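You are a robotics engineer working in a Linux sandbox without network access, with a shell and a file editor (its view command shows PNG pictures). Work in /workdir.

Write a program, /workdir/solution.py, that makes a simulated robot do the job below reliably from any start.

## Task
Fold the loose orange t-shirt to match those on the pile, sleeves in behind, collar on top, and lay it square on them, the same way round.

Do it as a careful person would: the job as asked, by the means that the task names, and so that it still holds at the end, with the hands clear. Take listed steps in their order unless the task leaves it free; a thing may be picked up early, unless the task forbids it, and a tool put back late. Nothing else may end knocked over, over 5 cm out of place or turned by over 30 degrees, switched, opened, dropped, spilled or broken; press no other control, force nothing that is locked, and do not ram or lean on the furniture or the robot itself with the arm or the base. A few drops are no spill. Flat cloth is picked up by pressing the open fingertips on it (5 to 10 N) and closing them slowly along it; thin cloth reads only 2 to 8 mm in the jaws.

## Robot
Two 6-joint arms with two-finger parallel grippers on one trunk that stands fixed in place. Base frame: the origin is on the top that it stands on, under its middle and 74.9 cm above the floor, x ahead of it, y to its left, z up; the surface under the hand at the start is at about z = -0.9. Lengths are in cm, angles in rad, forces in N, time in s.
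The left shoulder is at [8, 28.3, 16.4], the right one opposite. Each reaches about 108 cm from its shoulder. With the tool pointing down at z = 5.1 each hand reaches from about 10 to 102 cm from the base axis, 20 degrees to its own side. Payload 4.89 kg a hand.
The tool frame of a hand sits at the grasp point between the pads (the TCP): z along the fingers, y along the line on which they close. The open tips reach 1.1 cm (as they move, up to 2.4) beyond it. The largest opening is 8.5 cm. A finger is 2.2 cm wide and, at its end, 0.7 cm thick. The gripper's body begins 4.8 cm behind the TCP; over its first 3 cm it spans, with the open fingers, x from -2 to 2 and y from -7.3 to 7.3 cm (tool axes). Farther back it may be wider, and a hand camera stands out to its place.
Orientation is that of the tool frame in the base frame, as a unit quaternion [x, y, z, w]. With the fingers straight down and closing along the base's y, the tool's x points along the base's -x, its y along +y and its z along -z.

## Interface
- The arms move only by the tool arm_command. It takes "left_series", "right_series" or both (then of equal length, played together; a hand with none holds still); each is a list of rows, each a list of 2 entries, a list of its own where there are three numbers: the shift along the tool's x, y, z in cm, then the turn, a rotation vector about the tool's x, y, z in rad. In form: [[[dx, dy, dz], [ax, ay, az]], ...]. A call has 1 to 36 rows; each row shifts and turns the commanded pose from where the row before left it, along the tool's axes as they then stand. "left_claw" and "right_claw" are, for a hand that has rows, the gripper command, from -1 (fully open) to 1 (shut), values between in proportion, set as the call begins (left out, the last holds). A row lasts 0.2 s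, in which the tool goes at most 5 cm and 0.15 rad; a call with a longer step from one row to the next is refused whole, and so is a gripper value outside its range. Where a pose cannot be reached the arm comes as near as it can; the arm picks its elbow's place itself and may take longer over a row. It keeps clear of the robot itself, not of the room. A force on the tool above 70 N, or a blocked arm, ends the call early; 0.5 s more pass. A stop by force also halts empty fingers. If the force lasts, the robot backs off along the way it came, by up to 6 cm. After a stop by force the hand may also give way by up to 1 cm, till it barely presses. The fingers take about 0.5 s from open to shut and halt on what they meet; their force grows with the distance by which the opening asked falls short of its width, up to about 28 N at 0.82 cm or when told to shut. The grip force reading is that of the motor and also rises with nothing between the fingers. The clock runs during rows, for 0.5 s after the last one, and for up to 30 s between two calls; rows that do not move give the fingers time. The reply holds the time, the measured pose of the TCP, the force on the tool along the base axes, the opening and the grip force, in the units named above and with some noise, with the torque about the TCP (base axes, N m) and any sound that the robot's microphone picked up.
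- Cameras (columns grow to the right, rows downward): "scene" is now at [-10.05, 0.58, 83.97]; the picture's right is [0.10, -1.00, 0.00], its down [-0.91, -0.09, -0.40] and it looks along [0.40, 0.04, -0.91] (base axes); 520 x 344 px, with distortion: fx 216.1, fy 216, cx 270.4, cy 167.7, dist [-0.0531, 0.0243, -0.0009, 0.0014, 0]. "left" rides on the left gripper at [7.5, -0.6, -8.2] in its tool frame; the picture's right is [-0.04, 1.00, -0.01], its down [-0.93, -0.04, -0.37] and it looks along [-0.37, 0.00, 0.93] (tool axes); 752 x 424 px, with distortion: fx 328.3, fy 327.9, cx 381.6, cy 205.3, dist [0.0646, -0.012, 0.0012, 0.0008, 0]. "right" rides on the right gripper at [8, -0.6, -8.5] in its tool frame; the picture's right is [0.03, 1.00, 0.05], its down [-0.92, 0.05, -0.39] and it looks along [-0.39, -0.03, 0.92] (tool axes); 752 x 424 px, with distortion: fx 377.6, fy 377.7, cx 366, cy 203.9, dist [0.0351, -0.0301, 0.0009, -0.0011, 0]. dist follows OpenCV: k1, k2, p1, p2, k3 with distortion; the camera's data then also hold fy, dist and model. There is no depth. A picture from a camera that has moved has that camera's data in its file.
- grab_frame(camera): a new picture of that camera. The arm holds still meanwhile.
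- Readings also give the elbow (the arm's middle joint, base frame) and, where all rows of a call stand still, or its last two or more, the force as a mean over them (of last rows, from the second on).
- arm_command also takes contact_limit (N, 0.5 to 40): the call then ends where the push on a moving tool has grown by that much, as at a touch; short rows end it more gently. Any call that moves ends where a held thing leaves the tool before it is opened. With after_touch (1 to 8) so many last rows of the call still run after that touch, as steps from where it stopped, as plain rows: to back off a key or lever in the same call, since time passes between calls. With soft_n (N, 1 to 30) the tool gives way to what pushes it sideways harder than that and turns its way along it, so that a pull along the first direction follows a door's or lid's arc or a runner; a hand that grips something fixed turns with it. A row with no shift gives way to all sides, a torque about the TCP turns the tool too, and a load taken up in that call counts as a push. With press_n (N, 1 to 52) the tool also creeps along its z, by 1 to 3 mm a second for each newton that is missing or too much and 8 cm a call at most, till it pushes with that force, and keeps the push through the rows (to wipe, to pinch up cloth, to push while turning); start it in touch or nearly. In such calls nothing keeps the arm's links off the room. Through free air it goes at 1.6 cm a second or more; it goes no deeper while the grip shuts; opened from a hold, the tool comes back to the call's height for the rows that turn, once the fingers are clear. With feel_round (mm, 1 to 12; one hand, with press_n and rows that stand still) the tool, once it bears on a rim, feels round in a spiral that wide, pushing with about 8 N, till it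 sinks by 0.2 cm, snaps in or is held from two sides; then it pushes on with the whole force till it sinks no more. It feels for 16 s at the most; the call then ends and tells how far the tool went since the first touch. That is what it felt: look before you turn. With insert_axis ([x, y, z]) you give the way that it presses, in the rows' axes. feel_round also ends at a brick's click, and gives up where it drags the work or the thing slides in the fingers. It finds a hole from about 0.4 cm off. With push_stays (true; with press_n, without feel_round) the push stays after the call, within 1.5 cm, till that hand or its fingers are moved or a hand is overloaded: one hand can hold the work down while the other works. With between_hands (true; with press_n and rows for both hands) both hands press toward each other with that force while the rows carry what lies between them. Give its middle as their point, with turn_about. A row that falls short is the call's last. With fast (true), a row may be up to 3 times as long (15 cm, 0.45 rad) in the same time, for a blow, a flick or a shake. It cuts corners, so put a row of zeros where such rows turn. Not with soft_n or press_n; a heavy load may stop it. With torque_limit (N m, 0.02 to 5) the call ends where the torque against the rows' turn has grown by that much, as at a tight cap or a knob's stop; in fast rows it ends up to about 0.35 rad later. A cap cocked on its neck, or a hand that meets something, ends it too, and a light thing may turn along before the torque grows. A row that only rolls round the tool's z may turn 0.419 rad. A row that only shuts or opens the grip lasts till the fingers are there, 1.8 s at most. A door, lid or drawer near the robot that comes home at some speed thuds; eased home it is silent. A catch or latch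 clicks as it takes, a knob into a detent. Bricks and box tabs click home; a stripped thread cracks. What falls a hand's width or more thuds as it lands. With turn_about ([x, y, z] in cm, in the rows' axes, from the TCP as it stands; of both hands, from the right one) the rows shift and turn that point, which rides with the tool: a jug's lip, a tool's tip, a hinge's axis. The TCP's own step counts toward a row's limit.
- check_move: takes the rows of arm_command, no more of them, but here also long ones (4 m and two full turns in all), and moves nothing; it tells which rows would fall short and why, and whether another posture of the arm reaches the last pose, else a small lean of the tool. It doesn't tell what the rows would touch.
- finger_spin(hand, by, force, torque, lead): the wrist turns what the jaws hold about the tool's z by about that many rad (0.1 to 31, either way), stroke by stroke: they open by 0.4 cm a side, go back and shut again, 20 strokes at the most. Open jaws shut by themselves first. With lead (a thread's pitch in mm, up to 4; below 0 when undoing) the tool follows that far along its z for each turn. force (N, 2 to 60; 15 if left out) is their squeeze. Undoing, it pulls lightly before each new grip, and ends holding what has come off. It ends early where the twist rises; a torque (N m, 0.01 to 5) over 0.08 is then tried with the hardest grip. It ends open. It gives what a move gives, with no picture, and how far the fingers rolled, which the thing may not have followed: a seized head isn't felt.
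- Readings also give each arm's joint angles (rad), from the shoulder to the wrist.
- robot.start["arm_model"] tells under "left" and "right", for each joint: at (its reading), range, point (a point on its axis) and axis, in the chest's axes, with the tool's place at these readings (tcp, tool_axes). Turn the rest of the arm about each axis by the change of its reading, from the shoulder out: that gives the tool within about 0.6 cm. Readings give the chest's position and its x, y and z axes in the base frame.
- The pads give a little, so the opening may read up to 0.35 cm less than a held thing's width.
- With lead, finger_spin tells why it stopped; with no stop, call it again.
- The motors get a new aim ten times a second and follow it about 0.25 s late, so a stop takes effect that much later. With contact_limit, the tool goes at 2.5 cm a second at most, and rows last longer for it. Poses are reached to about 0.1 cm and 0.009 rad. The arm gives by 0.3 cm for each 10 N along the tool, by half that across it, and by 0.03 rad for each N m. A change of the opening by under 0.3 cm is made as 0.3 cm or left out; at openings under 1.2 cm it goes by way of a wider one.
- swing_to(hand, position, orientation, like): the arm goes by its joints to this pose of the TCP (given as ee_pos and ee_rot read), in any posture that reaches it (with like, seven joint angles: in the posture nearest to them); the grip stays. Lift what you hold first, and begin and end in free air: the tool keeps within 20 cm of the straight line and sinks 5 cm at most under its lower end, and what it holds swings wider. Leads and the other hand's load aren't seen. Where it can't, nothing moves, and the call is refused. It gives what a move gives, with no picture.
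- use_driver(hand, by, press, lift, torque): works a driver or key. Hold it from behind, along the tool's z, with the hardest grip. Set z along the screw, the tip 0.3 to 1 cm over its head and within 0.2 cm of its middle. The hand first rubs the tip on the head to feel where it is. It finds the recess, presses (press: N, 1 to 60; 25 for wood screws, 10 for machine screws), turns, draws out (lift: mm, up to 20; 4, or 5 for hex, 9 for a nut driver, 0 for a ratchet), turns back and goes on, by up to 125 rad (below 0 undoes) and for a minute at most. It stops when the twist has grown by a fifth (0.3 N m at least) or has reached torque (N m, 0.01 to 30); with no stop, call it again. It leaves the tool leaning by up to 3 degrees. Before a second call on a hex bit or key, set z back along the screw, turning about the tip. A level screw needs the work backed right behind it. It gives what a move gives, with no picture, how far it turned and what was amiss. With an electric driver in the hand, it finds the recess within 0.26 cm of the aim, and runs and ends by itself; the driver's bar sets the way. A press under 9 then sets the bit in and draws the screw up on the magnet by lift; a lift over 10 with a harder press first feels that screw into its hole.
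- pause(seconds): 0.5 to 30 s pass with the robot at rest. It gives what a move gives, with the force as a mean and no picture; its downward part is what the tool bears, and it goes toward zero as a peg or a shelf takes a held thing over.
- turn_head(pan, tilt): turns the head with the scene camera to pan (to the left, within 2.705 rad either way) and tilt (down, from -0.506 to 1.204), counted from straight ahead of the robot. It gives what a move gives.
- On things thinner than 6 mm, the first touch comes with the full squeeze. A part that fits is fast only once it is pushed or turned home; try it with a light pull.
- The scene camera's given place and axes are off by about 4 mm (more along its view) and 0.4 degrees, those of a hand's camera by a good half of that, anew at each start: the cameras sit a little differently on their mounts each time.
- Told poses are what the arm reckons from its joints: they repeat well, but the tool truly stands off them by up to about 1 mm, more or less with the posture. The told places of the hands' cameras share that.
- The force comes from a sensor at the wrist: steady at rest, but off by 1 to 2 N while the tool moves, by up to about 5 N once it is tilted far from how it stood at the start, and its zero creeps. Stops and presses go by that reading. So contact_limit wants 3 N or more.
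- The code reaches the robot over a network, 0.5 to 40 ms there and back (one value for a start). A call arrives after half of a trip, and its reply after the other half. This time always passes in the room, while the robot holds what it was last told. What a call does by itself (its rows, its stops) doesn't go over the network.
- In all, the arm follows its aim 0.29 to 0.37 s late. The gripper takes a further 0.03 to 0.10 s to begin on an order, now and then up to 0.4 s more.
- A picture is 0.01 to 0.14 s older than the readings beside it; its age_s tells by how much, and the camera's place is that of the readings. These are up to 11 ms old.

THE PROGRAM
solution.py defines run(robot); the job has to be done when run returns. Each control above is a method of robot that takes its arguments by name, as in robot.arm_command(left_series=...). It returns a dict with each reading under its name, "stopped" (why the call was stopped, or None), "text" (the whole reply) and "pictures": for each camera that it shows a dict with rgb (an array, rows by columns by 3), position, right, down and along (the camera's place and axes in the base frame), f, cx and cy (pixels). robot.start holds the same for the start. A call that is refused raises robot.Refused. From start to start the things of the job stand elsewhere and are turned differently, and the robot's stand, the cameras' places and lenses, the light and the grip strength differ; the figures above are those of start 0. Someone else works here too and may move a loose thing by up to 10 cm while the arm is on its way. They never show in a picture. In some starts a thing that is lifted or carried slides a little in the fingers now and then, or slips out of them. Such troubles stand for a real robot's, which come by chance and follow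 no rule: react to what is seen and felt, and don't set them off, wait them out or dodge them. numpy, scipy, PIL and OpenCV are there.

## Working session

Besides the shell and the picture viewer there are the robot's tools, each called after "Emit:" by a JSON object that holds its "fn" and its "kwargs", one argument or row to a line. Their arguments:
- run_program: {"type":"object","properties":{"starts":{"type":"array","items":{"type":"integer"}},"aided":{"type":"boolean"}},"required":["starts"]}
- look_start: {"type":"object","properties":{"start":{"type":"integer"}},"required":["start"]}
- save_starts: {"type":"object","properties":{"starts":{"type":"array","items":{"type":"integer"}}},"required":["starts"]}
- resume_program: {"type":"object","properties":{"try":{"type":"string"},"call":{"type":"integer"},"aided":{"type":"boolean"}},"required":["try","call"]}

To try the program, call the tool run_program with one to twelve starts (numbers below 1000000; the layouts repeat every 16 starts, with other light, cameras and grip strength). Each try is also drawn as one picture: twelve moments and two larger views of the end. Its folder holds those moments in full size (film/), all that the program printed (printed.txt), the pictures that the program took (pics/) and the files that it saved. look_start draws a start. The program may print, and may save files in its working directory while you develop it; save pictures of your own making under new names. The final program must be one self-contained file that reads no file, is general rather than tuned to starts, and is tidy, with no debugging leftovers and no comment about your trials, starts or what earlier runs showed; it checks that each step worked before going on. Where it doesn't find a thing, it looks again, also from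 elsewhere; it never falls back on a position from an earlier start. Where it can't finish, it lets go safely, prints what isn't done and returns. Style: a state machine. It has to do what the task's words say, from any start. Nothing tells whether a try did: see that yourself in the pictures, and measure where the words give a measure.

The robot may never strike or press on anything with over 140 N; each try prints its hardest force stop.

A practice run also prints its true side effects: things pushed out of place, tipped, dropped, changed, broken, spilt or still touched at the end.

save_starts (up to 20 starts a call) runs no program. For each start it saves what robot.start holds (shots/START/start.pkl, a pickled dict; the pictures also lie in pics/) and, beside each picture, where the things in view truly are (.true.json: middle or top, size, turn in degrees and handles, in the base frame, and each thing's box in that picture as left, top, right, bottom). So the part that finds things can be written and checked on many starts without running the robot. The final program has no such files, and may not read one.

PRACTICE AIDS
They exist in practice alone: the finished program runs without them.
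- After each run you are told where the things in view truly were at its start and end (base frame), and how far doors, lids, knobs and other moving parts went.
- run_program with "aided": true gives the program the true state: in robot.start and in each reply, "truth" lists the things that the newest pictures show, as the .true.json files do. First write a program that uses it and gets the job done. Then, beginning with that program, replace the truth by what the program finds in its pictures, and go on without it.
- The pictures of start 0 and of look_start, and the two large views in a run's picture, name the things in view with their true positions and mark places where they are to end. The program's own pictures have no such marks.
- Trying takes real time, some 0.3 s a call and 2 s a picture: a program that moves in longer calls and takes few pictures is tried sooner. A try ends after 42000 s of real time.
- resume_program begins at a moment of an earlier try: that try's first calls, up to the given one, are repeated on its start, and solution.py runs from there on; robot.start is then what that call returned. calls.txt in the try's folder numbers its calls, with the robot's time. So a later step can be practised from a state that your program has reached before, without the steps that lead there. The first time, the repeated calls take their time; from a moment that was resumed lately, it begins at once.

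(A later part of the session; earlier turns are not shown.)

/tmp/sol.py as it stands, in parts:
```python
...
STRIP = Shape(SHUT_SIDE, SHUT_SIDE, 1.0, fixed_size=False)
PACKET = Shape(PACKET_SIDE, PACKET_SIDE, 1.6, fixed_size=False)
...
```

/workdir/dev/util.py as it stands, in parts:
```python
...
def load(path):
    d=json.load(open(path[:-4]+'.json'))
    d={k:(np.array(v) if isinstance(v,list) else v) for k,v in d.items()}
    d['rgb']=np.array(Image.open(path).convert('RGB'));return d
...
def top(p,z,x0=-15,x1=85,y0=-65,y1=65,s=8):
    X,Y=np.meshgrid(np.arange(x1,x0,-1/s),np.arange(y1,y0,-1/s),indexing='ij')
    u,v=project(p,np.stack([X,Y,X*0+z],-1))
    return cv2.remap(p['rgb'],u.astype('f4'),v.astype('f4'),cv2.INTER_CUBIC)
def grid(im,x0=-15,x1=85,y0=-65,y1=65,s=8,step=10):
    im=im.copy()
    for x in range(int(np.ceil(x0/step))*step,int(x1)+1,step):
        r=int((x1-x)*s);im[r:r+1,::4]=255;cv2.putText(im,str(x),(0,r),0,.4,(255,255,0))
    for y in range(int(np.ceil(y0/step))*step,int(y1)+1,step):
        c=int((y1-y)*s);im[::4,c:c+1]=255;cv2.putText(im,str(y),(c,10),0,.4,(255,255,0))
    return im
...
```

Emit:
{"fn": "run_program", "kwargs": {
  "starts": [0,1,2,3,4,5,6,7,8,9,12,14],
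  "aided": true
}}

```text
start 0: the program ran to its end; ended at 250 s after 158 calls; force stops 0; side effects: none; picture: runs/016_start0/film.png
truly, at the start (base frame, cm): orange t-shirt middle [33.4, 2.9, -0.7], its own corners (two of the hem, then the upper outer ends) [[5.4, -2.5, -0.8], [29.6, -25.3, -0.7], [59.4, -6.2, -0.8], [22.8, 28.5, -0.6]], the middle of its top edge [47.3, 17.7, -0.8], 100% lying open; folded orange t-shirt middle [60.5, -28.2, 4.0]; folded orange t-shirt middle [60.0, -27.8, 2.0]; folded orange t-shirt middle [60.3, -28.6, 0.0]
truly, at the end (base frame, cm): orange t-shirt middle [57.2, -30.1, 4.7], its own corners (two of the hem, then the upper outer ends) [[60.8, -20.7, 4.9], [63.9, -25.0, 3.5], [55.0, -23.4, 5.4], [64.0, -32.3, 4.9]], the middle of its top edge [63.7, -20.8, 4.9], 24% lying open; folded orange t-shirt middle [59.8, -28.9, 2.8]; folded orange t-shirt middle [59.7, -28.2, 1.3]; folded orange t-shirt middle [60.1, -28.8, -0.2]
smooth: the fingers feel nothing under them
pull_clear: stopped in row 7 (right hand): the held thing left the tool; the commanded pose is now the measured one
let_go: an arm fell short of its path
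let_go: an arm fell short of its path
Not done: lay the folded shirt on the pile.

start 1: the program ran to its end; ended at 307 s after 193 calls; force stops 0; side effects: none; picture: runs/016_start1/film.png
truly, at the start (base frame, cm): orange t-shirt middle [48.2, 23.0, -0.3], its own corners (two of the hem, then the upper outer ends) [[25.5, 40.2, -0.3], [24.7, 6.9, -0.3], [59.1, -2.5, -0.2], [60.3, 47.9, -0.2]], the middle of its top edge [68.5, 22.5, -0.3], 100% lying open; folded orange t-shirt middle [25.8, -14.4, 4.4]; folded orange t-shirt middle [25.3, -14.0, 2.4]; folded orange t-shirt middle [25.6, -14.8, 0.5]
truly, at the end (base frame, cm): orange t-shirt middle [24.4, -13.3, 5.1], its own corners (two of the hem, then the upper outer ends) [[26.1, -3.6, 4.1], [31.5, -7.1, 4.7], [20.4, -6.9, 5.8], [29.9, -13.9, 4.6]], the middle of its top edge [29.1, -2.5, 4.4], 26% lying open; folded orange t-shirt middle [25.6, -13.0, 3.4]; folded orange t-shirt middle [25.2, -13.4, 1.8]; folded orange t-shirt middle [25.6, -14.4, 0.2]
smooth: the fingers feel nothing under them
pull_clear: the shirt or the pile has been moved
pull_clear: the shirt or the pile has been moved
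Not done: lay the folded shirt on the pile.

start 2: the program ran to its end; ended at 297 s after 171 calls; force stops 0; side effects: none; picture: runs/016_start2/film.png
truly, at the start (base frame, cm): orange t-shirt middle [40.6, 1.3, -0.2], its own corners (two of the hem, then the upper outer ends) [[13.2, 9.2, -0.2], [24.4, -22.1, -0.2], [59.9, -18.6, -0.1], [42.9, 28.9, -0.2]], the middle of its top edge [59.7, 8.1, -0.2], 100% lying open; folded orange t-shirt middle [47.1, -46.5, 4.5]; folded orange t-shirt middle [47.6, -46.3, 2.5]; folded orange t-shirt middle [46.8, -46.2, 0.5]
truly, at the end (base frame, cm): orange t-shirt middle [45.6, -43.7, 5.1], its own corners (two of the hem, then the upper outer ends) [[52.8, -50.5, 4.1], [49.5, -53.1, 4.2], [53.1, -42.2, 6.9], [41.2, -47.9, 4.9]], the middle of its top edge [52.0, -53.4, 3.9], 25% lying open; folded orange t-shirt middle [47.0, -46.4, 3.2]; folded orange t-shirt middle [47.6, -46.3, 1.7]; folded orange t-shirt middle [46.8, -46.1, 0.3]
smooth: the fingers feel nothing under them
pull_clear: the shirt or the pile has been moved
pull_clear: the shirt or the pile has been moved
Not done: lay the folded shirt on the pile.

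start 3: the program ran to its end; ended at 74 s after 55 calls; force stops 0; side effects: shirt pile was pushed out of place; picture: runs/016_start3/film.png
truly, at the start (base frame, cm): orange t-shirt middle [37.5, 17.7, -0.2], its own corners (two of the hem, then the upper outer ends) [[17.9, 38.2, -0.5], [11.8, 5.7, -0.5], [44.5, -8.3, 3.5], [53.3, 40.2, -0.2]], the middle of its top edge [57.2, 13.9, -0.5], 100% lying open; folded orange t-shirt middle [35.7, -14.9, 4.3]; folded orange t-shirt middle [35.6, -14.3, 2.3]; folded orange t-shirt middle [35.3, -15.0, 0.3]
truly, at the end (base frame, cm): orange t-shirt middle [34.2, 27.1, 0.1], its own corners (two of the hem, then the upper outer ends) [[18.6, 47.3, -0.5], [14.6, 16.0, 0.6], [37.3, 9.8, 0.7], [46.4, 46.4, -0.5]], the middle of its top edge [50.9, 20.4, -0.4], 76% lying open; folded orange t-shirt middle [35.8, -13.8, 2.0]
pull_clear: stopped in row 4 (right hand): the held thing left the tool; the commanded pose is now the measured one
survey: the hand camera does not show what the scene camera found
survey: the hand camera does not show what the scene camera found
Not done: fold the shirt and lay it on the pile.

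start 4: the program ran to its end; ended at 273 s after 171 calls; force stops 0; side effects: none; picture: runs/016_start4/film.png
truly, at the start (base frame, cm): orange t-shirt middle [27.1, 2.4, 0.0], its own corners (two of the hem, then the upper outer ends) [[3.1, -13.0, -0.1], [34.1, -25.3, 0.0], [54.8, 3.8, 0.0], [7.9, 22.3, 0.0]], the middle of its top edge [34.6, 21.3, -0.1], 100% lying open; folded orange t-shirt middle [55.9, -21.1, 4.7]; folded orange t-shirt middle [55.6, -20.6, 2.7]; folded orange t-shirt middle [55.5, -21.4, 0.7]
truly, at the end (base frame, cm): orange t-shirt middle [54.5, -20.8, 5.5], its own corners (two of the hem, then the upper outer ends) [[61.1, -12.9, 4.0], [62.3, -16.9, 5.0], [52.8, -15.1, 5.6], [59.7, -23.5, 7.8]], the middle of its top edge [64.3, -16.0, 5.9], 24% lying open; folded orange t-shirt middle [55.8, -21.0, 3.5]; folded orange t-shirt middle [55.6, -20.5, 1.9]; folded orange t-shirt middle [55.5, -21.4, 0.5]
fold_side: the jaws hold too little cloth
smooth: the fingers feel nothing under them
pull_clear: the shirt or the pile has been moved
Not done: lay the folded shirt on the pile.

start 5: the program ran to its end; ended at 317 s after 183 calls; force stops 0; side effects: none; picture: runs/016_start5/film.png
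truly, at the start (base frame, cm): orange t-shirt middle [42.0, 7.7, -0.5], its own corners (two of the hem, then the upper outer ends) [[14.4, 14.8, -0.6], [26.4, -16.2, -0.5], [61.7, -11.7, -0.4], [43.5, 35.3, -0.5]], the middle of its top edge [60.9, 15.0, -0.6], 100% lying open; folded orange t-shirt middle [54.4, -43.0, 4.2]; folded orange t-shirt middle [54.3, -42.4, 2.2]; folded orange t-shirt middle [53.9, -43.2, 0.2]
truly, at the end (base frame, cm): orange t-shirt middle [52.4, -42.9, 6.1], its own corners (two of the hem, then the upper outer ends) [[63.0, -40.9, 6.7], [60.3, -42.4, 7.3], [52.8, -37.5, 5.9], [52.3, -44.6, 8.6]], the middle of its top edge [57.7, -41.4, 8.8], 25% lying open; folded orange t-shirt middle [54.3, -43.0, 3.6]
smooth: the fingers feel nothing under them
take_up: the fingers feel nothing under them
survey: the pile and a flat or folded shirt are not both to be seen
Not done: lay the folded shirt on the pile.

start 6: the program ran to its end; ended at 325 s after 199 calls; force stops 0; side effects: none; picture: runs/016_start6/film.png
truly, at the start (base frame, cm): orange t-shirt middle [46.4, 24.9, 0.2], its own corners (two of the hem, then the upper outer ends) [[28.5, 47.2, 0.2], [19.6, 15.1, 0.2], [50.7, -2.4, 0.3], [64.1, 46.2, 0.2]], the middle of its top edge [65.9, 19.6, 0.2], 100% lying open; folded orange t-shirt middle [23.9, -14.6, 4.9]; folded orange t-shirt middle [24.4, -14.3, 2.9]; folded orange t-shirt middle [23.6, -14.3, 1.0]
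truly, at the end (base frame, cm): orange t-shirt middle [18.0, -7.2, 4.1], its own corners (two of the hem, then the upper outer ends) [[28.4, -19.0, 6.5], [24.5, -16.4, 4.8], [18.9, -0.6, 6.4], [12.3, -8.7, 4.8]], the middle of its top edge [20.4, -10.6, 4.9], 27% lying open
smooth: the fingers feel nothing under them
pull_clear: stopped in row 4 (right hand): the held thing left the tool; the commanded pose is now the measured one
survey: the pile and a flat or folded shirt are not both to be seen
Not done: lay the folded shirt on the pile.

start 7: the program ran to its end; ended at 258 s after 145 calls; force stops 0; side effects: none; picture: runs/016_start7/film.png
truly, at the start (base frame, cm): orange t-shirt middle [27.7, -14.9, 0.1], its own corners (two of the hem, then the upper outer ends) [[55.8, -19.7, 0.0], [41.3, 10.2, 0.1], [6.4, 2.8, 0.2], [28.5, -42.5, 0.1]], the middle of its top edge [9.5, -23.7, 0.0], 100% lying open
truly, at the end (base frame, cm): orange t-shirt middle [51.1, 3.6, 0.9], its own corners (two of the hem, then the upper outer ends) [[52.5, -17.2, 0.8], [50.6, -11.0, 0.0], [43.7, 14.5, 2.4], [57.3, 12.7, 0.1]], the middle of its top edge [52.1, 18.4, 0.0], 41% lying open
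turn_over: the shirt or the pile has been moved
turn_over: the shirt or the pile has been moved
lay_down: the pile has been moved
Not done: lay the folded shirt on the pile.

start 8: the program ran to its end; ended at 255 s after 151 calls; force stops 0; side effects: none; picture: runs/016_start8/film.png
truly, at the start (base frame, cm): orange t-shirt middle [39.0, -2.4, -0.8], its own corners (two of the hem, then the upper outer ends) [[12.3, 7.8, -0.8], [20.8, -24.4, -0.8], [56.4, -23.9, -0.7], [43.6, 24.9, -0.7]], the middle of its top edge [58.6, 2.7, -0.8], 100% lying open; folded orange t-shirt middle [46.6, -40.2, 4.0]; folded orange t-shirt middle [47.0, -39.7, 1.9]; folded orange t-shirt middle [46.2, -40.0, 0.0]
truly, at the end (base frame, cm): orange t-shirt middle [43.8, -39.0, 4.7], its own corners (two of the hem, then the upper outer ends) [[55.4, -39.5, 5.0], [51.4, -44.4, 3.9], [49.4, -35.0, 6.9], [42.2, -44.7, 5.3]], the middle of its top edge [53.1, -44.4, 4.6], 25% lying open; folded orange t-shirt middle [46.3, -40.0, 2.9]; folded orange t-shirt middle [46.8, -39.6, 1.3]; folded orange t-shirt middle [46.2, -40.0, -0.2]
smooth: the fingers feel nothing under them
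pull_clear: the fingers feel nothing under them
let_go: stopped in row 4 (left hand): the held thing left the tool; the commanded pose is now the measured one
Not done: lay the folded shirt on the pile.

start 9: the program ran to its end; ended at 248 s after 149 calls; force stops 0; side effects: none; picture: runs/016_start9/film.png
truly, at the start (base frame, cm): orange t-shirt middle [42.0, 20.0, -0.4], its own corners (two of the hem, then the upper outer ends) [[21.0, 39.4, -0.4], [16.9, 6.3, -0.4], [50.2, -6.4, -0.3], [56.4, 43.6, -0.3]], the middle of its top edge [62.1, 17.5, -0.4], 100% lying open; folded orange t-shirt middle [21.7, -12.5, 4.4]; folded orange t-shirt middle [21.8, -11.9, 2.4]; folded orange t-shirt middle [21.3, -12.6, 0.4]
truly, at the end (base frame, cm): orange t-shirt middle [20.6, -12.1, 5.8], its own corners (two of the hem, then the upper outer ends) [[29.0, -7.8, 4.5], [28.5, -13.7, 4.4], [24.9, -6.8, 6.3], [22.6, -17.0, 6.2]], the middle of its top edge [31.6, -13.8, 4.9], 24% lying open; folded orange t-shirt middle [21.8, -12.5, 3.7]; folded orange t-shirt middle [21.8, -11.9, 2.0]; folded orange t-shirt middle [21.3, -12.6, 0.3]
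The shirt lies folded on the pile.

start 12: the program ran to its end; ended at 295 s after 187 calls; force stops 0; side effects: none; picture: runs/016_start12/film.png
truly, at the start (base frame, cm): orange t-shirt middle [43.6, 26.9, 0.0], its own corners (two of the hem, then the upper outer ends) [[22.9, 46.6, -0.1], [18.3, 13.6, 0.0], [51.4, 0.3, 0.0], [58.5, 50.1, 0.0]], the middle of its top edge [63.6, 24.1, -0.1], 100% lying open; folded orange t-shirt middle [21.1, -12.8, 4.7]; folded orange t-shirt middle [21.2, -12.2, 2.7]; folded orange t-shirt middle [20.6, -12.8, 0.7]
truly, at the end (base frame, cm): orange t-shirt middle [18.8, -11.7, 5.4], its own corners (two of the hem, then the upper outer ends) [[27.4, -9.9, 4.3], [27.8, -14.6, 4.9], [22.3, -4.7, 6.4], [19.4, -18.4, 4.8]], the middle of its top edge [30.5, -10.2, 5.7], 25% lying open; folded orange t-shirt middle [21.5, -12.3, 3.6]; folded orange t-shirt middle [21.4, -11.9, 2.0]; folded orange t-shirt middle [20.7, -12.7, 0.5]
smooth: the fingers feel nothing under them
pull_clear: the shirt or the pile has been moved
pull_clear: no way to reach the work
Not done: lay the folded shirt on the pile.

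start 14: the program ran to its end; ended at 329 s after 188 calls; force stops 0; side effects: none; picture: runs/016_start14/film.png
truly, at the start (base frame, cm): orange t-shirt middle [28.4, 3.7, -0.5], its own corners (two of the hem, then the upper outer ends) [[52.8, -11.0, -0.6], [50.1, 22.2, -0.5], [14.9, 28.0, -0.5], [19.0, -22.3, -0.4]], the middle of its top edge [8.2, 2.1, -0.6], 100% lying open; folded orange t-shirt middle [37.3, 40.5, 4.2]; folded orange t-shirt middle [37.0, 40.0, 2.2]; folded orange t-shirt middle [37.7, 40.4, 0.3]
truly, at the end (base frame, cm): orange t-shirt middle [38.3, 40.6, 5.1], its own corners (two of the hem, then the upper outer ends) [[29.7, 40.8, 4.0], [31.5, 43.8, 3.8], [32.7, 35.4, 5.2], [37.5, 47.5, 3.5]], the middle of its top edge [27.6, 43.6, 4.9], 25% lying open; folded orange t-shirt middle [37.3, 41.0, 3.3]
smooth: the fingers feel nothing under them
pull_clear: the shirt or the pile has been moved
survey: the pile and a flat or folded shirt are not both to be seen
Not done: lay the folded shirt on the pile.
```

```bash
cd /workdir; cat > dev/grips.sh <<'E'
for d in $(ls -d runs/$1_start* | sort -t t -k3 -n); do echo "${d##*start} $(grep -E 'GRIP|VARIANT|MEASURE (STRIP|PACKET)' $d/log.txt | sed -E 's/^\[ *[0-9]*\] //; s/VARIANT //; s/GRIP //; s/, [0-9.]*\)/)/g; s/[()]//g; s/MEASURE (.).*agree/\1/' | head -9 | tr '\n' ' ')"; done
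E
sh dev/grips.sh 016; awk '/STATE take_up/,/STATE let_go/' runs/016_start1/log.txt | grep -E "press_n|contact|GRIP" | cut -c8-150 | sed 's/, tilt.*//'; W=1 python dev/final.py 016; python dev/stages.py 016 0 1 2 4 5 6 8 9 12
```

```text
0 A [0.47, 0.44] [0.23, 0.23] S 0.99 [-1.4 -1.4] [0.65, 0.68] P 0.99 [-1.2 -0.4] [0.75] P 0.96 [2.8 1.3] [3.95] 
1 B [0.5, 0.36] [0.32, 0.22] S 1.00 [-0.8 -1.7] [0.47, 0.68] P 1.00 [-0.8 -0.7] [0.76] P 0.99 [2.1 2.6] P 0.97 [1.9 2. ] 
2 C [0.44, 0.55] [0.24, 0.2] S 1.00 [-0.2 -1. ] [0.59, 0.4] P 1.00 [-0.1 -0.8] [1.03] P 0.92 [-0.  -1.7] P 0.99 [2.  2.2] 
3 A [0.4] 
4 B [0.43, 0.59] [0.16, 0.29] S 0.99 [-0.  -1.2] [0.49, 0.68] P 1.00 [ 0.1 -0.7] [0.68] P 0.89 [ 2.6 -3.5] 
5 D [0.36, 0.41] [0.24, 0.27] S 1.00 [-0.1 -1.3] [0.48, 0.65] P 1.00 [ 0.1 -0.5] [0.41] P 1.00 [-0. -0.] 
6 D [0.53, 0.37] [0.31, 0.25] S 1.00 [-0.4 -0.4] [0.47, 0.68] P 1.00 [-0.2 -0. ] [0.4] P 0.92 [3.2 3.5] [3.75] 
7 D [0.53, 0.37] [0.37, 0.37] S 1.00 [-1.1 -0.7] [0.68, 0.43] P 1.00 [-1.  -0.1] [0.43] 
8 C [0.48, 0.36] [0.24, 0.2] S 1.00 [-0.6 -2. ] [0.76, 0.64] P 1.00 [-0.2 -0.6] [1.0] P 0.99 [ 3.5 -1.3] 
9 A [0.41, 0.49] [0.41, 0.2] S 1.00 [-0.6 -1.6] [0.49, 0.67] P 1.00 [-0.8 -0.8] [0.67] 
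12 C [0.56, 0.36] [0.32, 0.24] S 1.00 [-0.7 -1. ] [0.52, 0.8] P 1.00 [-0.5 -0.5] [1.36] P 0.97 [ 1.6 -0.5] P 0.88 [ 2.5 -1. ] 
14 B [0.4, 0.49] [0.43, 0.43] S 0.99 [-1.7 -1.5] [0.59, 0.76] P 0.99 [-1.5 -0.7] [0.89] P 0.90 [ 1.3 -1.7] 
92 t=156 {'contact_limit': 6, 'right_series': 4}  | r [56.29, 15.63, 3.08] F[-0.3, 0.2, 0.5] w6.12 
93 t=158 {'press_n': 7, 'right_series': 5}  | r [56.32, 15.45, 1.94] F[-1.8, 0.2, 3.2] w6.12 
94 t=159 {'press_n': 7, 'right_series': 5}  | r [56.32, 15.48, 1.89] F[-2.0, 1.3, 6.7] w6.19 
96 t=161 {'press_n': 6, 'right_series': 1, 'right_claw': -0.23}  | r [56.3, 15.35, 2.22] F[0.9, 3.8, 7.0] w5.29 
97 t=162 {'press_n': 6, 'right_series': 1, 'right_claw': 0.0}  | r [56.25, 15.02, 2.45] F[-1.2, 4.1, 5.4] w4.32 
98 t=164 {'press_n': 6, 'right_series': 1, 'right_claw': 0.23}  | r [56.2, 14.68, 2.5] F[-0.4, 2.9, 5.2] w3.1 
99 t=165 {'press_n': 6, 'right_series': 1, 'right_claw': 0.46}  | r [56.13, 14.42, 2.42] F[0.3, 3.4, 4.4] w2.09 
100 t=166 {'press_n': 6, 'right_series': 1, 'right_claw': 0.69}  | r [56.13, 14.01, 2.26] F[-0.7, 2.2, 3.9] w1.19 
GRIP [(0.76, 2.68)]
120 t=200 {'contact_limit': 6, 'right_series': 4}  | r [22.2, -21.53, 7.85] F[-0.2, -0.2, 1.4] w8.24 
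121 t=202 {'press_n': 6, 'right_series': 5}  | r [22.2, -21.53, 7.46] F[0.1, 0.5, 1.4] w8.24 
122 t=203 {'press_n': 6, 'right_series': 5}  | r [22.2, -21.53, 7.1] F[-0.2, 0.7, 2.0] w8.24 
123 t=205 {'press_n': 6, 'right_series': 5}  | r [22.23, -21.51, 6.77] F[-0.3, 0.0, 2.4] w8.24 
124 t=206 {'press_n': 6, 'right_series': 5}  | r [22.24, -21.52, 6.51] F[0.1, -0.2, 3.6] w8.28 
125 t=208 {'press_n': 6, 'right_series': 5}  | r [22.18, -21.52, 6.3] F[0.0, -0.1, 5.3] w8.28 
129 t=213 {'contact_limit': 6, 'right_series': 4}  | r [24.31, -16.96, 7.97] F[-0.2, 0.1, 1.0] w8.24 
130 t=215 {'press_n': 6, 'right_series': 5}  | r [24.33, -17.05, 7.59] F[-0.3, 0.6, 1.8] w8.24 
131 t=216 {'press_n': 6, 'right_series': 5}  | r [24.32, -17.03, 7.26] F[-0.4, 0.6, 2.2] w8.24 
132 t=218 {'press_n': 6, 'right_series': 5}  | r [24.33, -17.03, 6.99] F[0.1, 0.1, 3.1] w8.28 
133 t=220 {'press_n': 6, 'right_series': 5}  | r [24.27, -16.97, 6.8] F[-0.1, -0.1, 3.5] w8.28 
134 t=221 {'press_n': 6, 'right_series': 5}  | r [24.31, -17.0, 6.62] F[0.0, 0.4, 5.8] w8.28 
138 t=226 {'contact_limit': 6, 'right_series': 4}  | r [26.95, -11.63, 8.08] F[-0.2, 0.4, 1.0] w8.24 
139 t=228 {'press_n': 6, 'right_series': 5}  | r [26.93, -11.65, 7.68] F[-0.1, -0.5, 1.0] w8.24 
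140 t=229 {'press_n': 6, 'right_series': 5}  | r [26.94, -11.62, 7.36] F[-0.3, 0.6, 1.2] w8.24 
141 t=231 {'press_n': 6, 'right_series': 5}  | r [26.95, -11.62, 7.0] F[0.0, 0.4, 3.1] w8.24 
142 t=233 {'press_n': 6, 'right_series': 5}  | r [26.97, -11.69, 6.71] F[-0.2, 0.6, 2.3] w8.24 
143 t=234 {'press_n': 6, 'right_series': 5}  | r [26.95, -11.71, 6.39] F[-0.2, 1.0, 2.3] w8.24 
144 t=236 {'press_n': 6, 'right_series': 5}  | r [26.97, -11.7, 6.09] F[-0.4, 0.6, 2.4] w8.24 
0 top 4.7 centre [-0.6, 32.8, 2.4] neck [-0.6, 43.1, 1.3] corners [[7.5, 43.0], [-7.5, 44.6], [-8.5, 23.7], [8.0, 24.2]]
1 top 4.6 centre [-0.3, 32.2, 1.8] neck [-0.5, 43.1, 0.4] corners [[7.9, 42.7], [-6.5, 44.6], [-9.2, 24.6], [7.7, 22.5]]
2 top 5.3 centre [-0.5, 31.1, 2.1] neck [-1.2, 42.1, 1.4] corners [[-7.5, 41.6], [-8.2, 22.2], [8.6, 22.5], [6.5, 42.6]]
4 top 5.6 centre [-0.6, 32.6, 1.9] neck [1.6, 43.2, 1.7] corners [[-7.0, 42.3], [-8.4, 24.2], [8.4, 23.8], [6.1, 42.4]]
5 top 7.3 centre [-0.6, 32.4, 2.7] neck [-0.0, 38.5, 3.8] corners [[6.1, 42.0], [-5.9, 46.5], [-10.2, 26.8], [7.3, 24.6]]
6 top 7.1 centre [-1.0, 30.0, 2.4] neck [-0.6, 39.0, 1.7] corners [[-5.3, 44.1], [-9.3, 22.0], [7.6, 23.9], [6.6, 39.3]]
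8 top 4.6 centre [0.2, 31.6, 2.3] neck [1.2, 42.3, 1.3] corners [[-6.5, 42.4], [-8.4, 23.0], [8.6, 22.1], [9.2, 41.9]]
9 top 5.6 centre [-0.4, 32.7, 2.3] neck [1.8, 43.5, 1.7] corners [[6.1, 43.2], [-6.4, 43.4], [-7.8, 24.1], [6.8, 23.7]]
12 top 4.8 centre [-0.1, 30.7, 1.7] neck [-0.2, 41.6, 0.7] corners [[7.9, 41.5], [-6.9, 42.5], [-8.6, 22.6], [8.2, 21.0]]
14 top 4.4 centre [-0.2, 32.4, 2.0] neck [-0.4, 42.8, 0.6] corners [[-7.4, 43.9], [-7.8, 23.2], [7.8, 23.9], [7.6, 43.1]]
```

View /tmp/f.png

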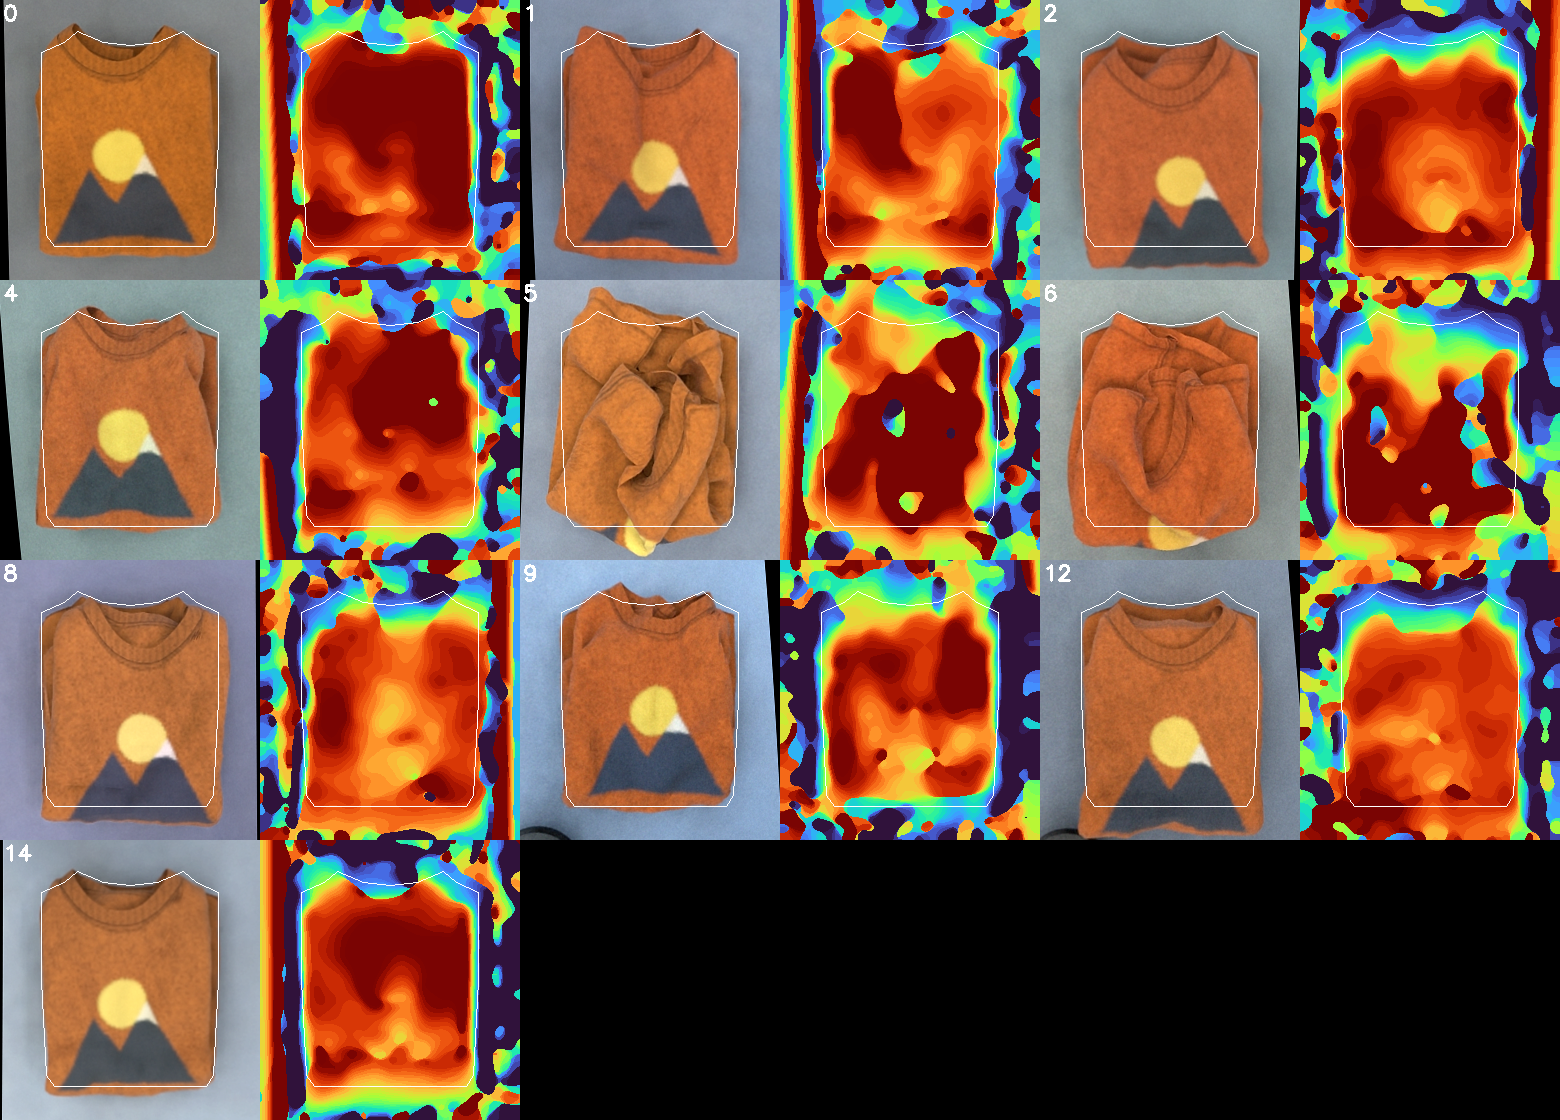

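View /tmp/m.png

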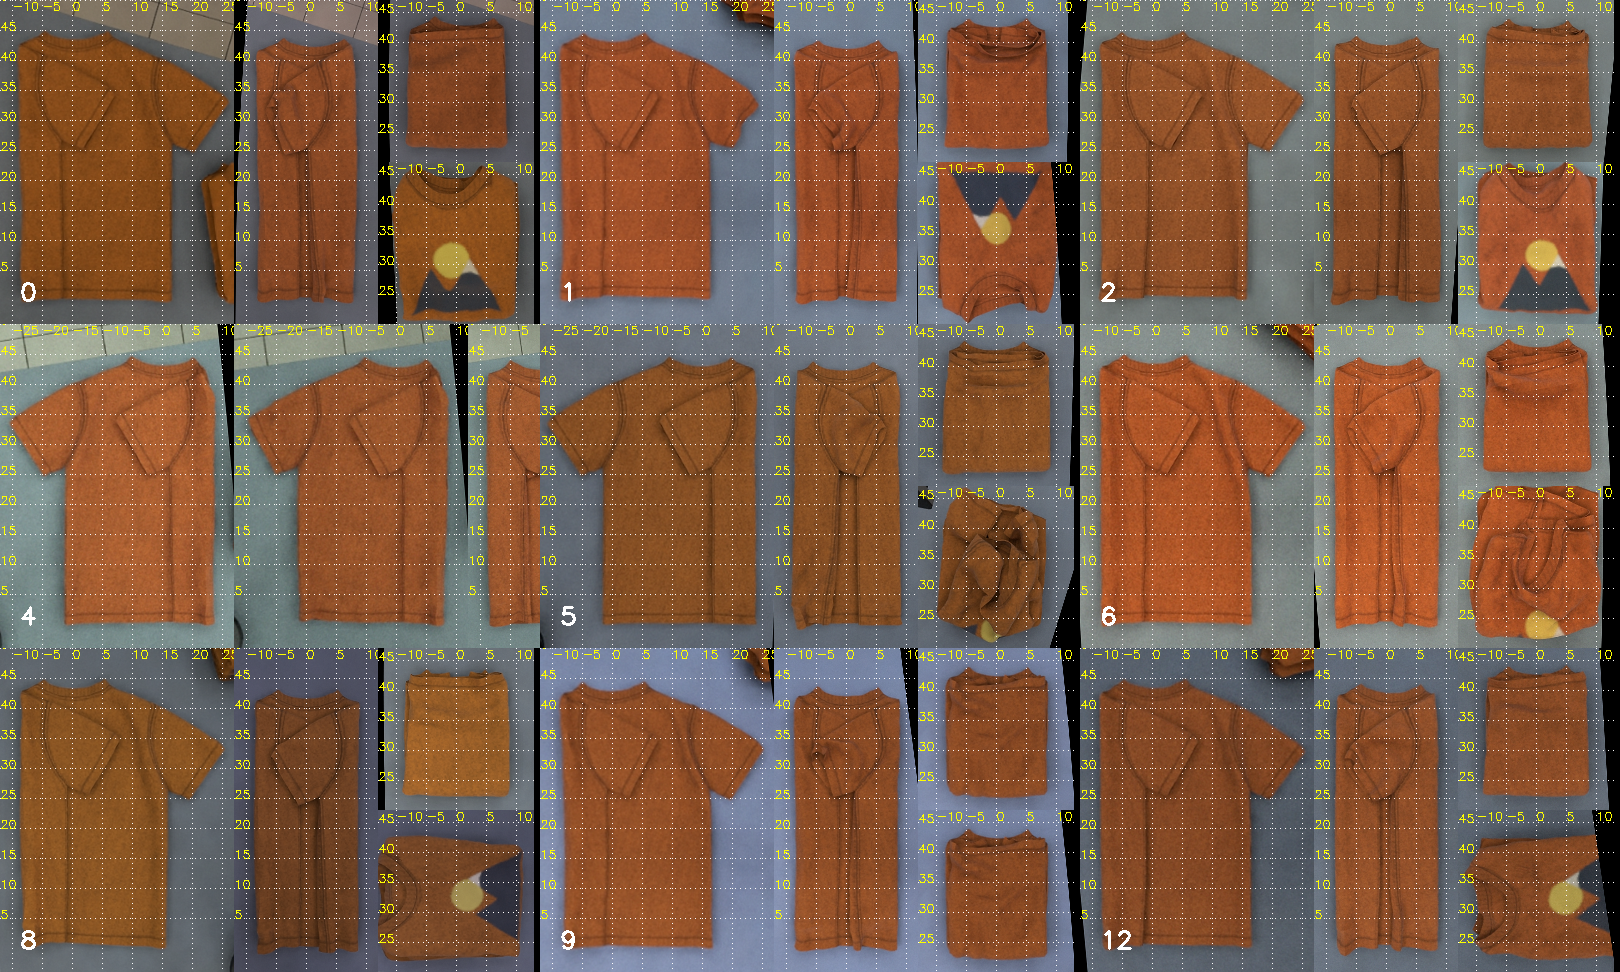

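```bash
cd /workdir; python dev/final.py 016 9; ls runs/016_start3/pics runs/016_start7/pics | tr '\n' ' '; grep -E "press_n|GRIP|stopped|STATE|series" runs/016_start3/log.txt | sed -n 6,26p | cut -c8-200 | sed 's/, tilt.*//'; python - <<'E'
from PIL import Image
import glob
W=Image.new('RGB',(1600,900))
W.paste(Image.open('/tmp/f.png').crop((0,0,520,280)),(0,0))
for i,s in enumerate((9,14)):
    W.paste(Image.open(f'runs/016_start{s}/film.png').crop((0,600,640,1000)).resize((480,300)),(560+500*i,0))
W.paste(Image.open('runs/016_start3/film.png').crop((0,0,1280,600)),(0,300))
W.save('/tmp/m.png')
E
```

```text
9 top 3.4 centre [-0.3, 32.8, 1.0] neck [2.0, 43.7, 0.1] corners [[7.1, 43.2], [-6.8, 43.8], [-7.8, 23.9], [6.6, 23.5]]
runs/016_start3/pics: 000_left.json 000_left.png 000_right.json 000_right.png 000_scene.json 000_scene.png 004_scene.json 004_scene.png 009_left.json 009_left.png 011_left.json 011_left.png 024_scene.json 024_scene.png 041_scene.json 041_scene.png 045_left.json 045_left.png 048_left.json 048_left.png 056_scene.json 056_scene.png 060_left.json 060_left.png 063_left.json 063_left.png  runs/016_start7/pics: 000_left.json 000_left.png 000_right.json 000_right.png 000_scene.json 000_scene.png 004_scene.json 004_scene.png 009_right.json 009_right.png 011_right.json 011_right.png 019_scene.json 019_scene.png 027_scene.json 027_scene.png 031_right.json 031_right.png 034_right.json 034_right.png 042_scene.json 042_scene.png 050_scene.json 050_scene.png 054_right.json 054_right.png 057_right.json 057_right.png 065_scene.json 065_scene.png 080_scene.json 080_scene.png 084_right.json 084_right.png 086_right.json 086_right.png 093_scene.json 093_scene.png 103_scene.json 103_scene.png 107_right.json 107_right.png 109_right.json 109_right.png 116_scene.json 116_scene.png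 130_scene.json 130_scene.png 134_right.json 134_right.png 136_right.json 136_right.png 141_right.json 141_right.png 143_right.json 143_right.png 150_scene.json 150_scene.png 162_scene.json 162_scene.png STATE pull_clear
STATE reach_for
12 t=17 {'left_series': 13, 'left_claw': -0.41, 'right_series': 13, 'right_claw': -0.41}  | l [34.81, 32.51, 9.63] F[0.4, 0.1, 0.5] w6.04 | r [36.98, -12.03, 13.51] F[0.1, 0.3, 0.4] w6.0 
13 t=18 {'left_series': 3, 'right_series': 3}  | l [35.46, 32.82, 3.46] F[0.4, 0.0, 0.4] w6.04 | r [37.21, -12.01, 9.09] F[0.3, -0.1, 0.3] w6.0 
14 t=20 {'contact_limit': 6, 'left_series': 4, 'right_series': 4}  | l [34.93, 32.73, 1.85] F[0.9, -0.3, 0.8] w6.04 | r [37.15, -12.01, 7.45] F[0.0, 0.0, 0.8] w6.0 
15 t=21 {'press_n': 7, 'left_series': 5, 'right_series': 5}  | l [34.81, 32.73, 1.58] F[1.6, 0.0, 6.1] w6.04 | r [37.15, -12.01, 6.5] F[-0.2, 0.4, 1.2] w6.0 
16 t=23 {'press_n': 7, 'left_series': 5, 'right_series': 5}  | l [34.79, 32.72, 1.56] F[1.9, 0.4, 6.8] w6.08 | r [37.14, -11.99, 5.96] F[0.1, 0.5, 1.5] w6.04 
17 t=24 {'press_n': 7, 'left_series': 5, 'right_series': 5}  | l [34.79, 32.72, 1.56] F[2.0, 0.0, 6.6] w6.08 | r [37.18, -12.09, 5.53] F[-0.2, 0.3, 2.1] w6.04 
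18 t=26 {'press_n': 7, 'left_series': 5, 'right_series': 5}  | l [34.79, 32.72, 1.56] F[1.9, 0.1, 6.7] w6.08 | r [37.18, -12.06, 5.17] F[-0.1, 0.5, 3.1] w6.04 
19 t=28 {'press_n': 7, 'left_series': 5, 'right_series': 5}  | l [34.79, 32.72, 1.56] F[1.7, 0.4, 6.9] w6.08 | r [37.19, -12.04, 4.9] F[-0.1, 0.3, 4.9] w6.04 
21 t=34 {'press_n': 7, 'left_series': 1, 'left_claw': 1.0}  | l [34.97, 32.67, 2.05] F[1.8, -0.9, 6.2] w0.4 
22 t=34 {'left_series': 1, 'left_claw': 1.0}  | l [34.9, 32.66, 2.29] F[0.8, -0.4, -0.1] w0.4 
GRIP [(0.4, 2.29)]
23 t=37 {'press_n': 15, 'push_stays': 1, 'right_series': 8}  | r [37.16, -12.04, 3.82] F[0.5, 0.2, 8.3] w6.08 
24 t=40 {'left_series': 13}  | l [32.73, 46.02, 3.32] F[1.4, -11.6, 1.1] w0.44 
25 t=42 {'left_series': 1, 'left_claw': -0.18}  | l [32.66, 45.94, 3.3] F[0.7, -5.3, 0.1] w5.08 
26 t=43 {'left_series': 8, 'right_series': 8} stopped in row 4 (right hand): the held thing left the tool; the comma | l [32.97, 46.57, 5.62] F[0.2, -0.1, -0.5] w5.0 | r [37.09, -12.11, 10.49] 
STATE let_go
27 t=44 {'left_series': 2, 'left_claw': -0.18}  | l [32.98, 46.57, 5.63] F[0.6, -0.2, -0.7] w5.0 
28 t=45 {'right_series': 2, 'right_claw': -0.39}  | r [37.1, -12.11, 10.48] F[-0.2, 0.2, 0.0] w5.92 
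29 t=47 {'left_series': 5, 'right_series': 5}  | l [32.99, 46.57, 17.91] F[0.3, 0.2, -0.7] w5.0 | r [37.11, -12.09, 17.99] F[0.0, -0.3, -0.2] w5.92 
```

View /tmp/m.png

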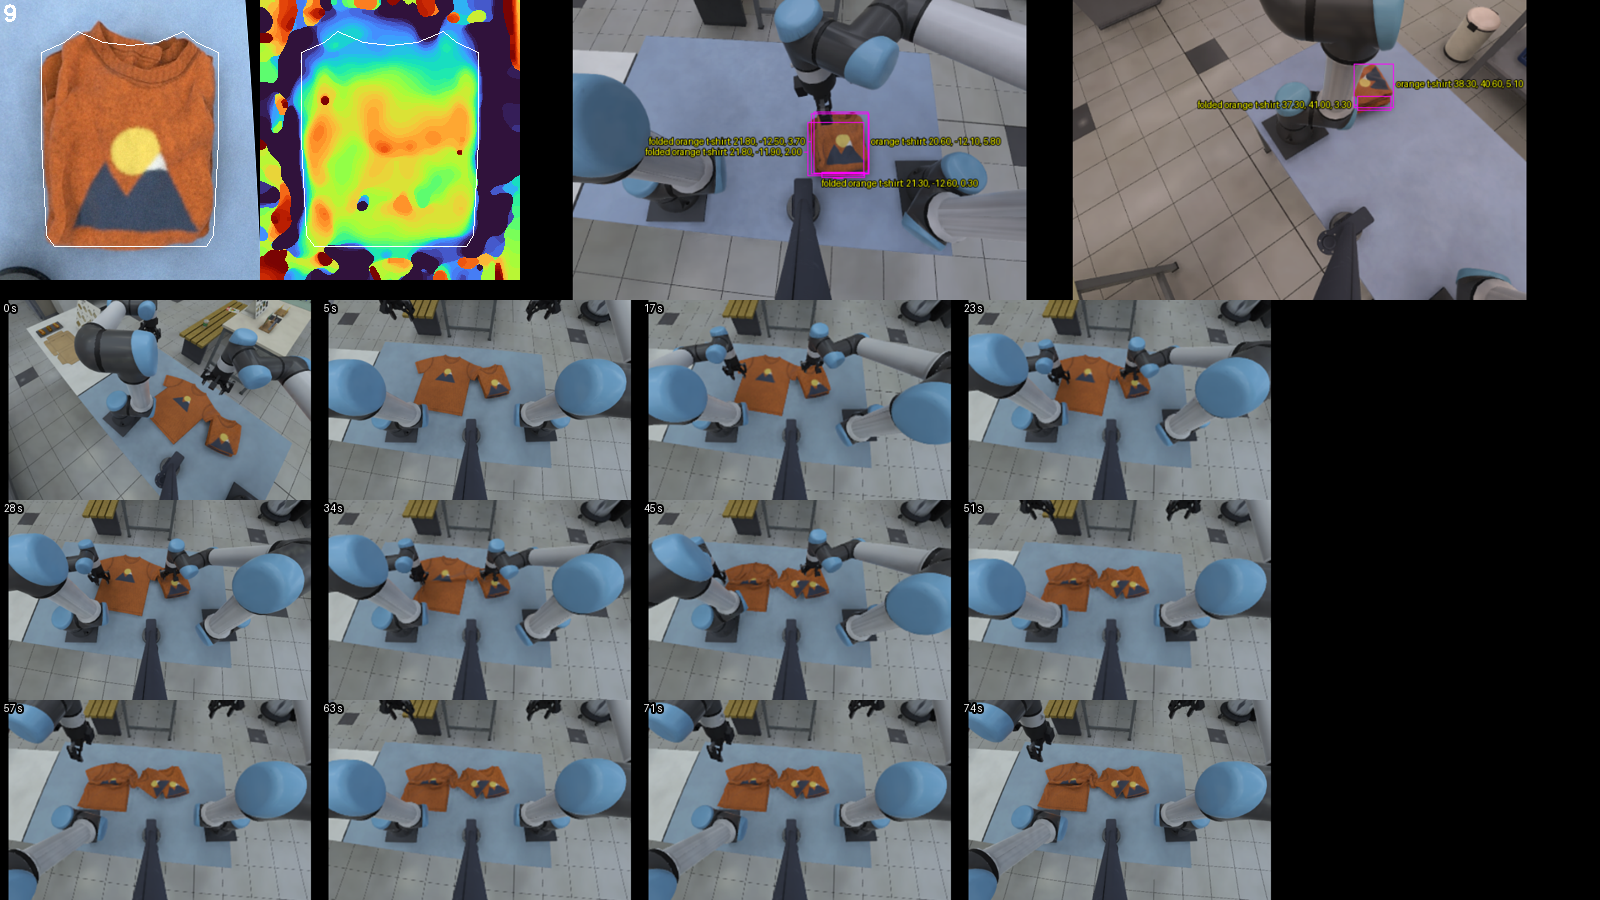

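```bash
cd /workdir; python - <<'E'
import sys;sys.path.insert(0,'dev')
from util import *
a=[grid(top(load('runs/016_start3/pics/'+f+'.png'),z,x,x+25,y,y+25,20),x,x+25,y,y+25,20,5) for f,z,x,y in (('009_left',4,30,-17),('048_left',1.5,25,-3))]
p=load('runs/015_start3/pics/041_left.png');a.append(cv2.resize(top(p,1,25,70,0,45,12),(500,500)))
b=[cv2.resize(top(load('runs/016_start7/pics/'+f+'_scene.png'),2,-5,70,-50,60,5),(375,256)) for f in ('004','019','130','162')]
cv2.imwrite('/tmp/m.png',np.vstack([np.hstack(a),np.hstack(b)])[...,::-1])
E
grep -E "FIND|MEASURE" runs/016_start7/log.txt
```

```text
[   5] FIND PILE [31.4 35.9  0. ] 206 agree 1.00 [0. 0.]
[  12] FIND FACE_UP [ 28.8 -14.6   0. ] 206 agree 1.00 [0. 0.]
[  23] MEASURE FACE_UP [ 28.9 -14.3   0. ] 206 agree 1.00 [0. 0.]
[ 146] FIND PILE [31.3 35.9  0. ] 206 agree 1.00 [0. 0.]
[ 146] FIND FACE_UP [ 28.8 -14.6   0. ] 206 agree 1.00 [0. 0.]
[ 153] MEASURE FACE_UP [ 28.9 -14.3  -0.1] 206 agree 1.00 [0. 0.]
[ 240] FIND PILE [31.4 36.  -0.1] 206 agree 0.99 [0. 0.]
[ 240] FIND FACE_UP [ 28.9 -14.7  -0.1] 206 agree 1.00 [0. 0.]
[ 247] MEASURE FACE_UP [ 28.9 -14.3  -0.4] 206 agree 1.00 [0. 0.]
[ 600] FIND PILE [31.6 36.1 -0.4] 206 agree 0.98 [0. 0.]
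[ 600] FIND HALF+ [42.1 -3.  -0.4] 286 agree 1.00 [0. 0.]
[ 606] MEASURE HALF+ [41.8 -2.5 -0.4] 286 agree 1.00 [0. 0.]
[ 781] FIND PILE [31.6 36.1 -0.4] 206 agree 1.00 [0. 0.]
[ 782] FIND STRIP [49.5 -1.3 -0.4] 288 agree 1.00 [-1.1 -1.5]
[ 790] MEASURE STRIP [49.1 -0.3 -0.4] 288 agree 1.00 [-1.1 -0.7]
[1024] FIND PILE [31.6 36.1 -0.4] 206 agree 0.99 [0. 0.]
[1025] FIND PACKET [ 52.7 -10.7  -0.4] 286 agree 0.99 [-0.2 -1. ]
[1030] MEASURE PACKET [52.2 -9.8 -0.4] 287 agree 1.00 [-1.  -0.1]
[1036] MEASURE PILE [31.3 36.8 -0.4] 203 agree 1.00 [0. 0.]
```

View /tmp/m.png

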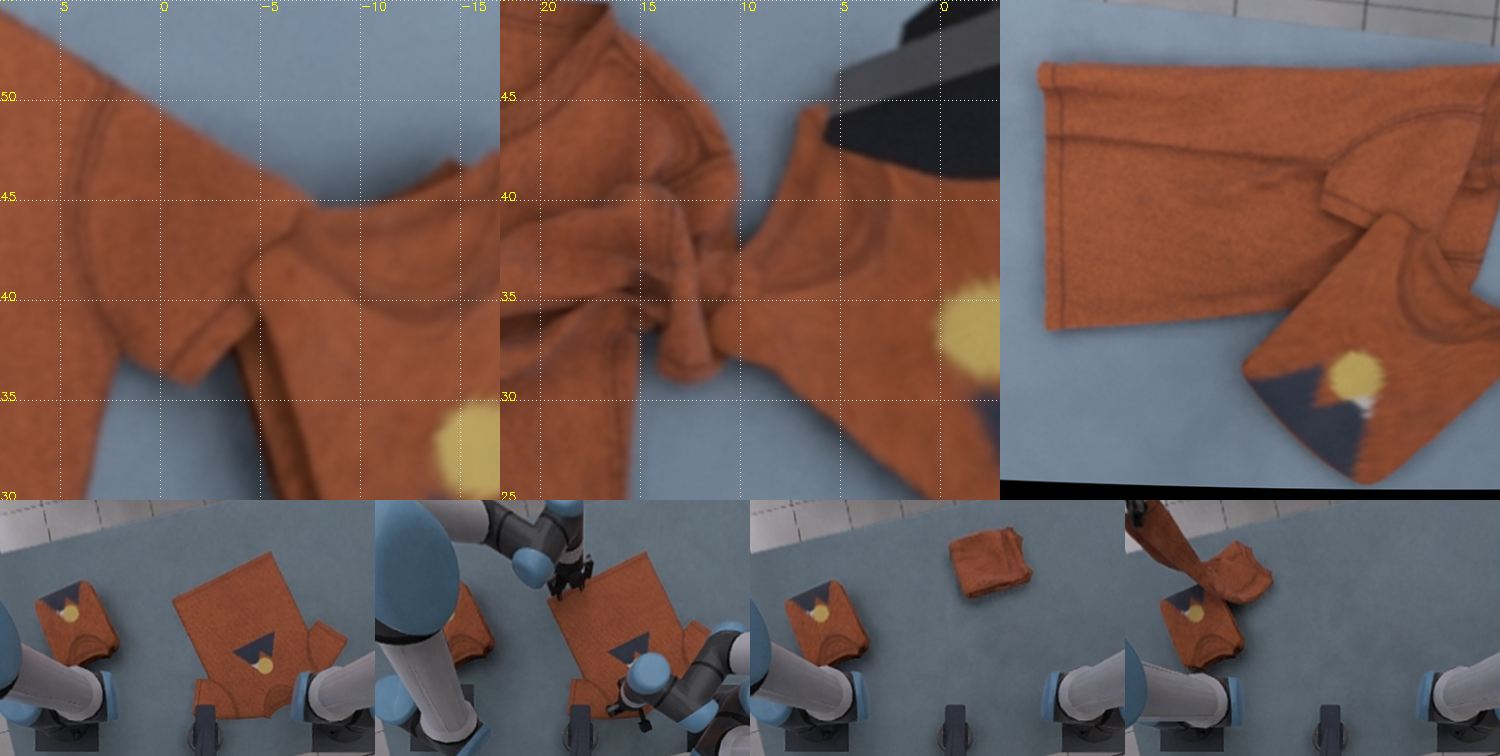

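Emit:
{"fn": "save_starts", "kwargs": {
  "starts": [19,35,51,67,83,99,115]
}}

```text
shots/19: start.pkl, pics/000_scene.true.json, pics/000_right.true.json, pics/000_left.true.json
shots/35: start.pkl, pics/000_scene.true.json, pics/000_right.true.json, pics/000_left.true.json
shots/51: start.pkl, pics/000_scene.true.json, pics/000_right.true.json, pics/000_left.true.json
shots/67: start.pkl, pics/000_scene.true.json, pics/000_right.true.json, pics/000_left.true.json
shots/83: start.pkl, pics/000_scene.true.json, pics/000_right.true.json, pics/000_left.true.json
shots/99: start.pkl, pics/000_scene.true.json, pics/000_right.true.json, pics/000_left.true.json
shots/115: start.pkl, pics/000_scene.true.json, pics/000_right.true.json, pics/000_left.true.json
```

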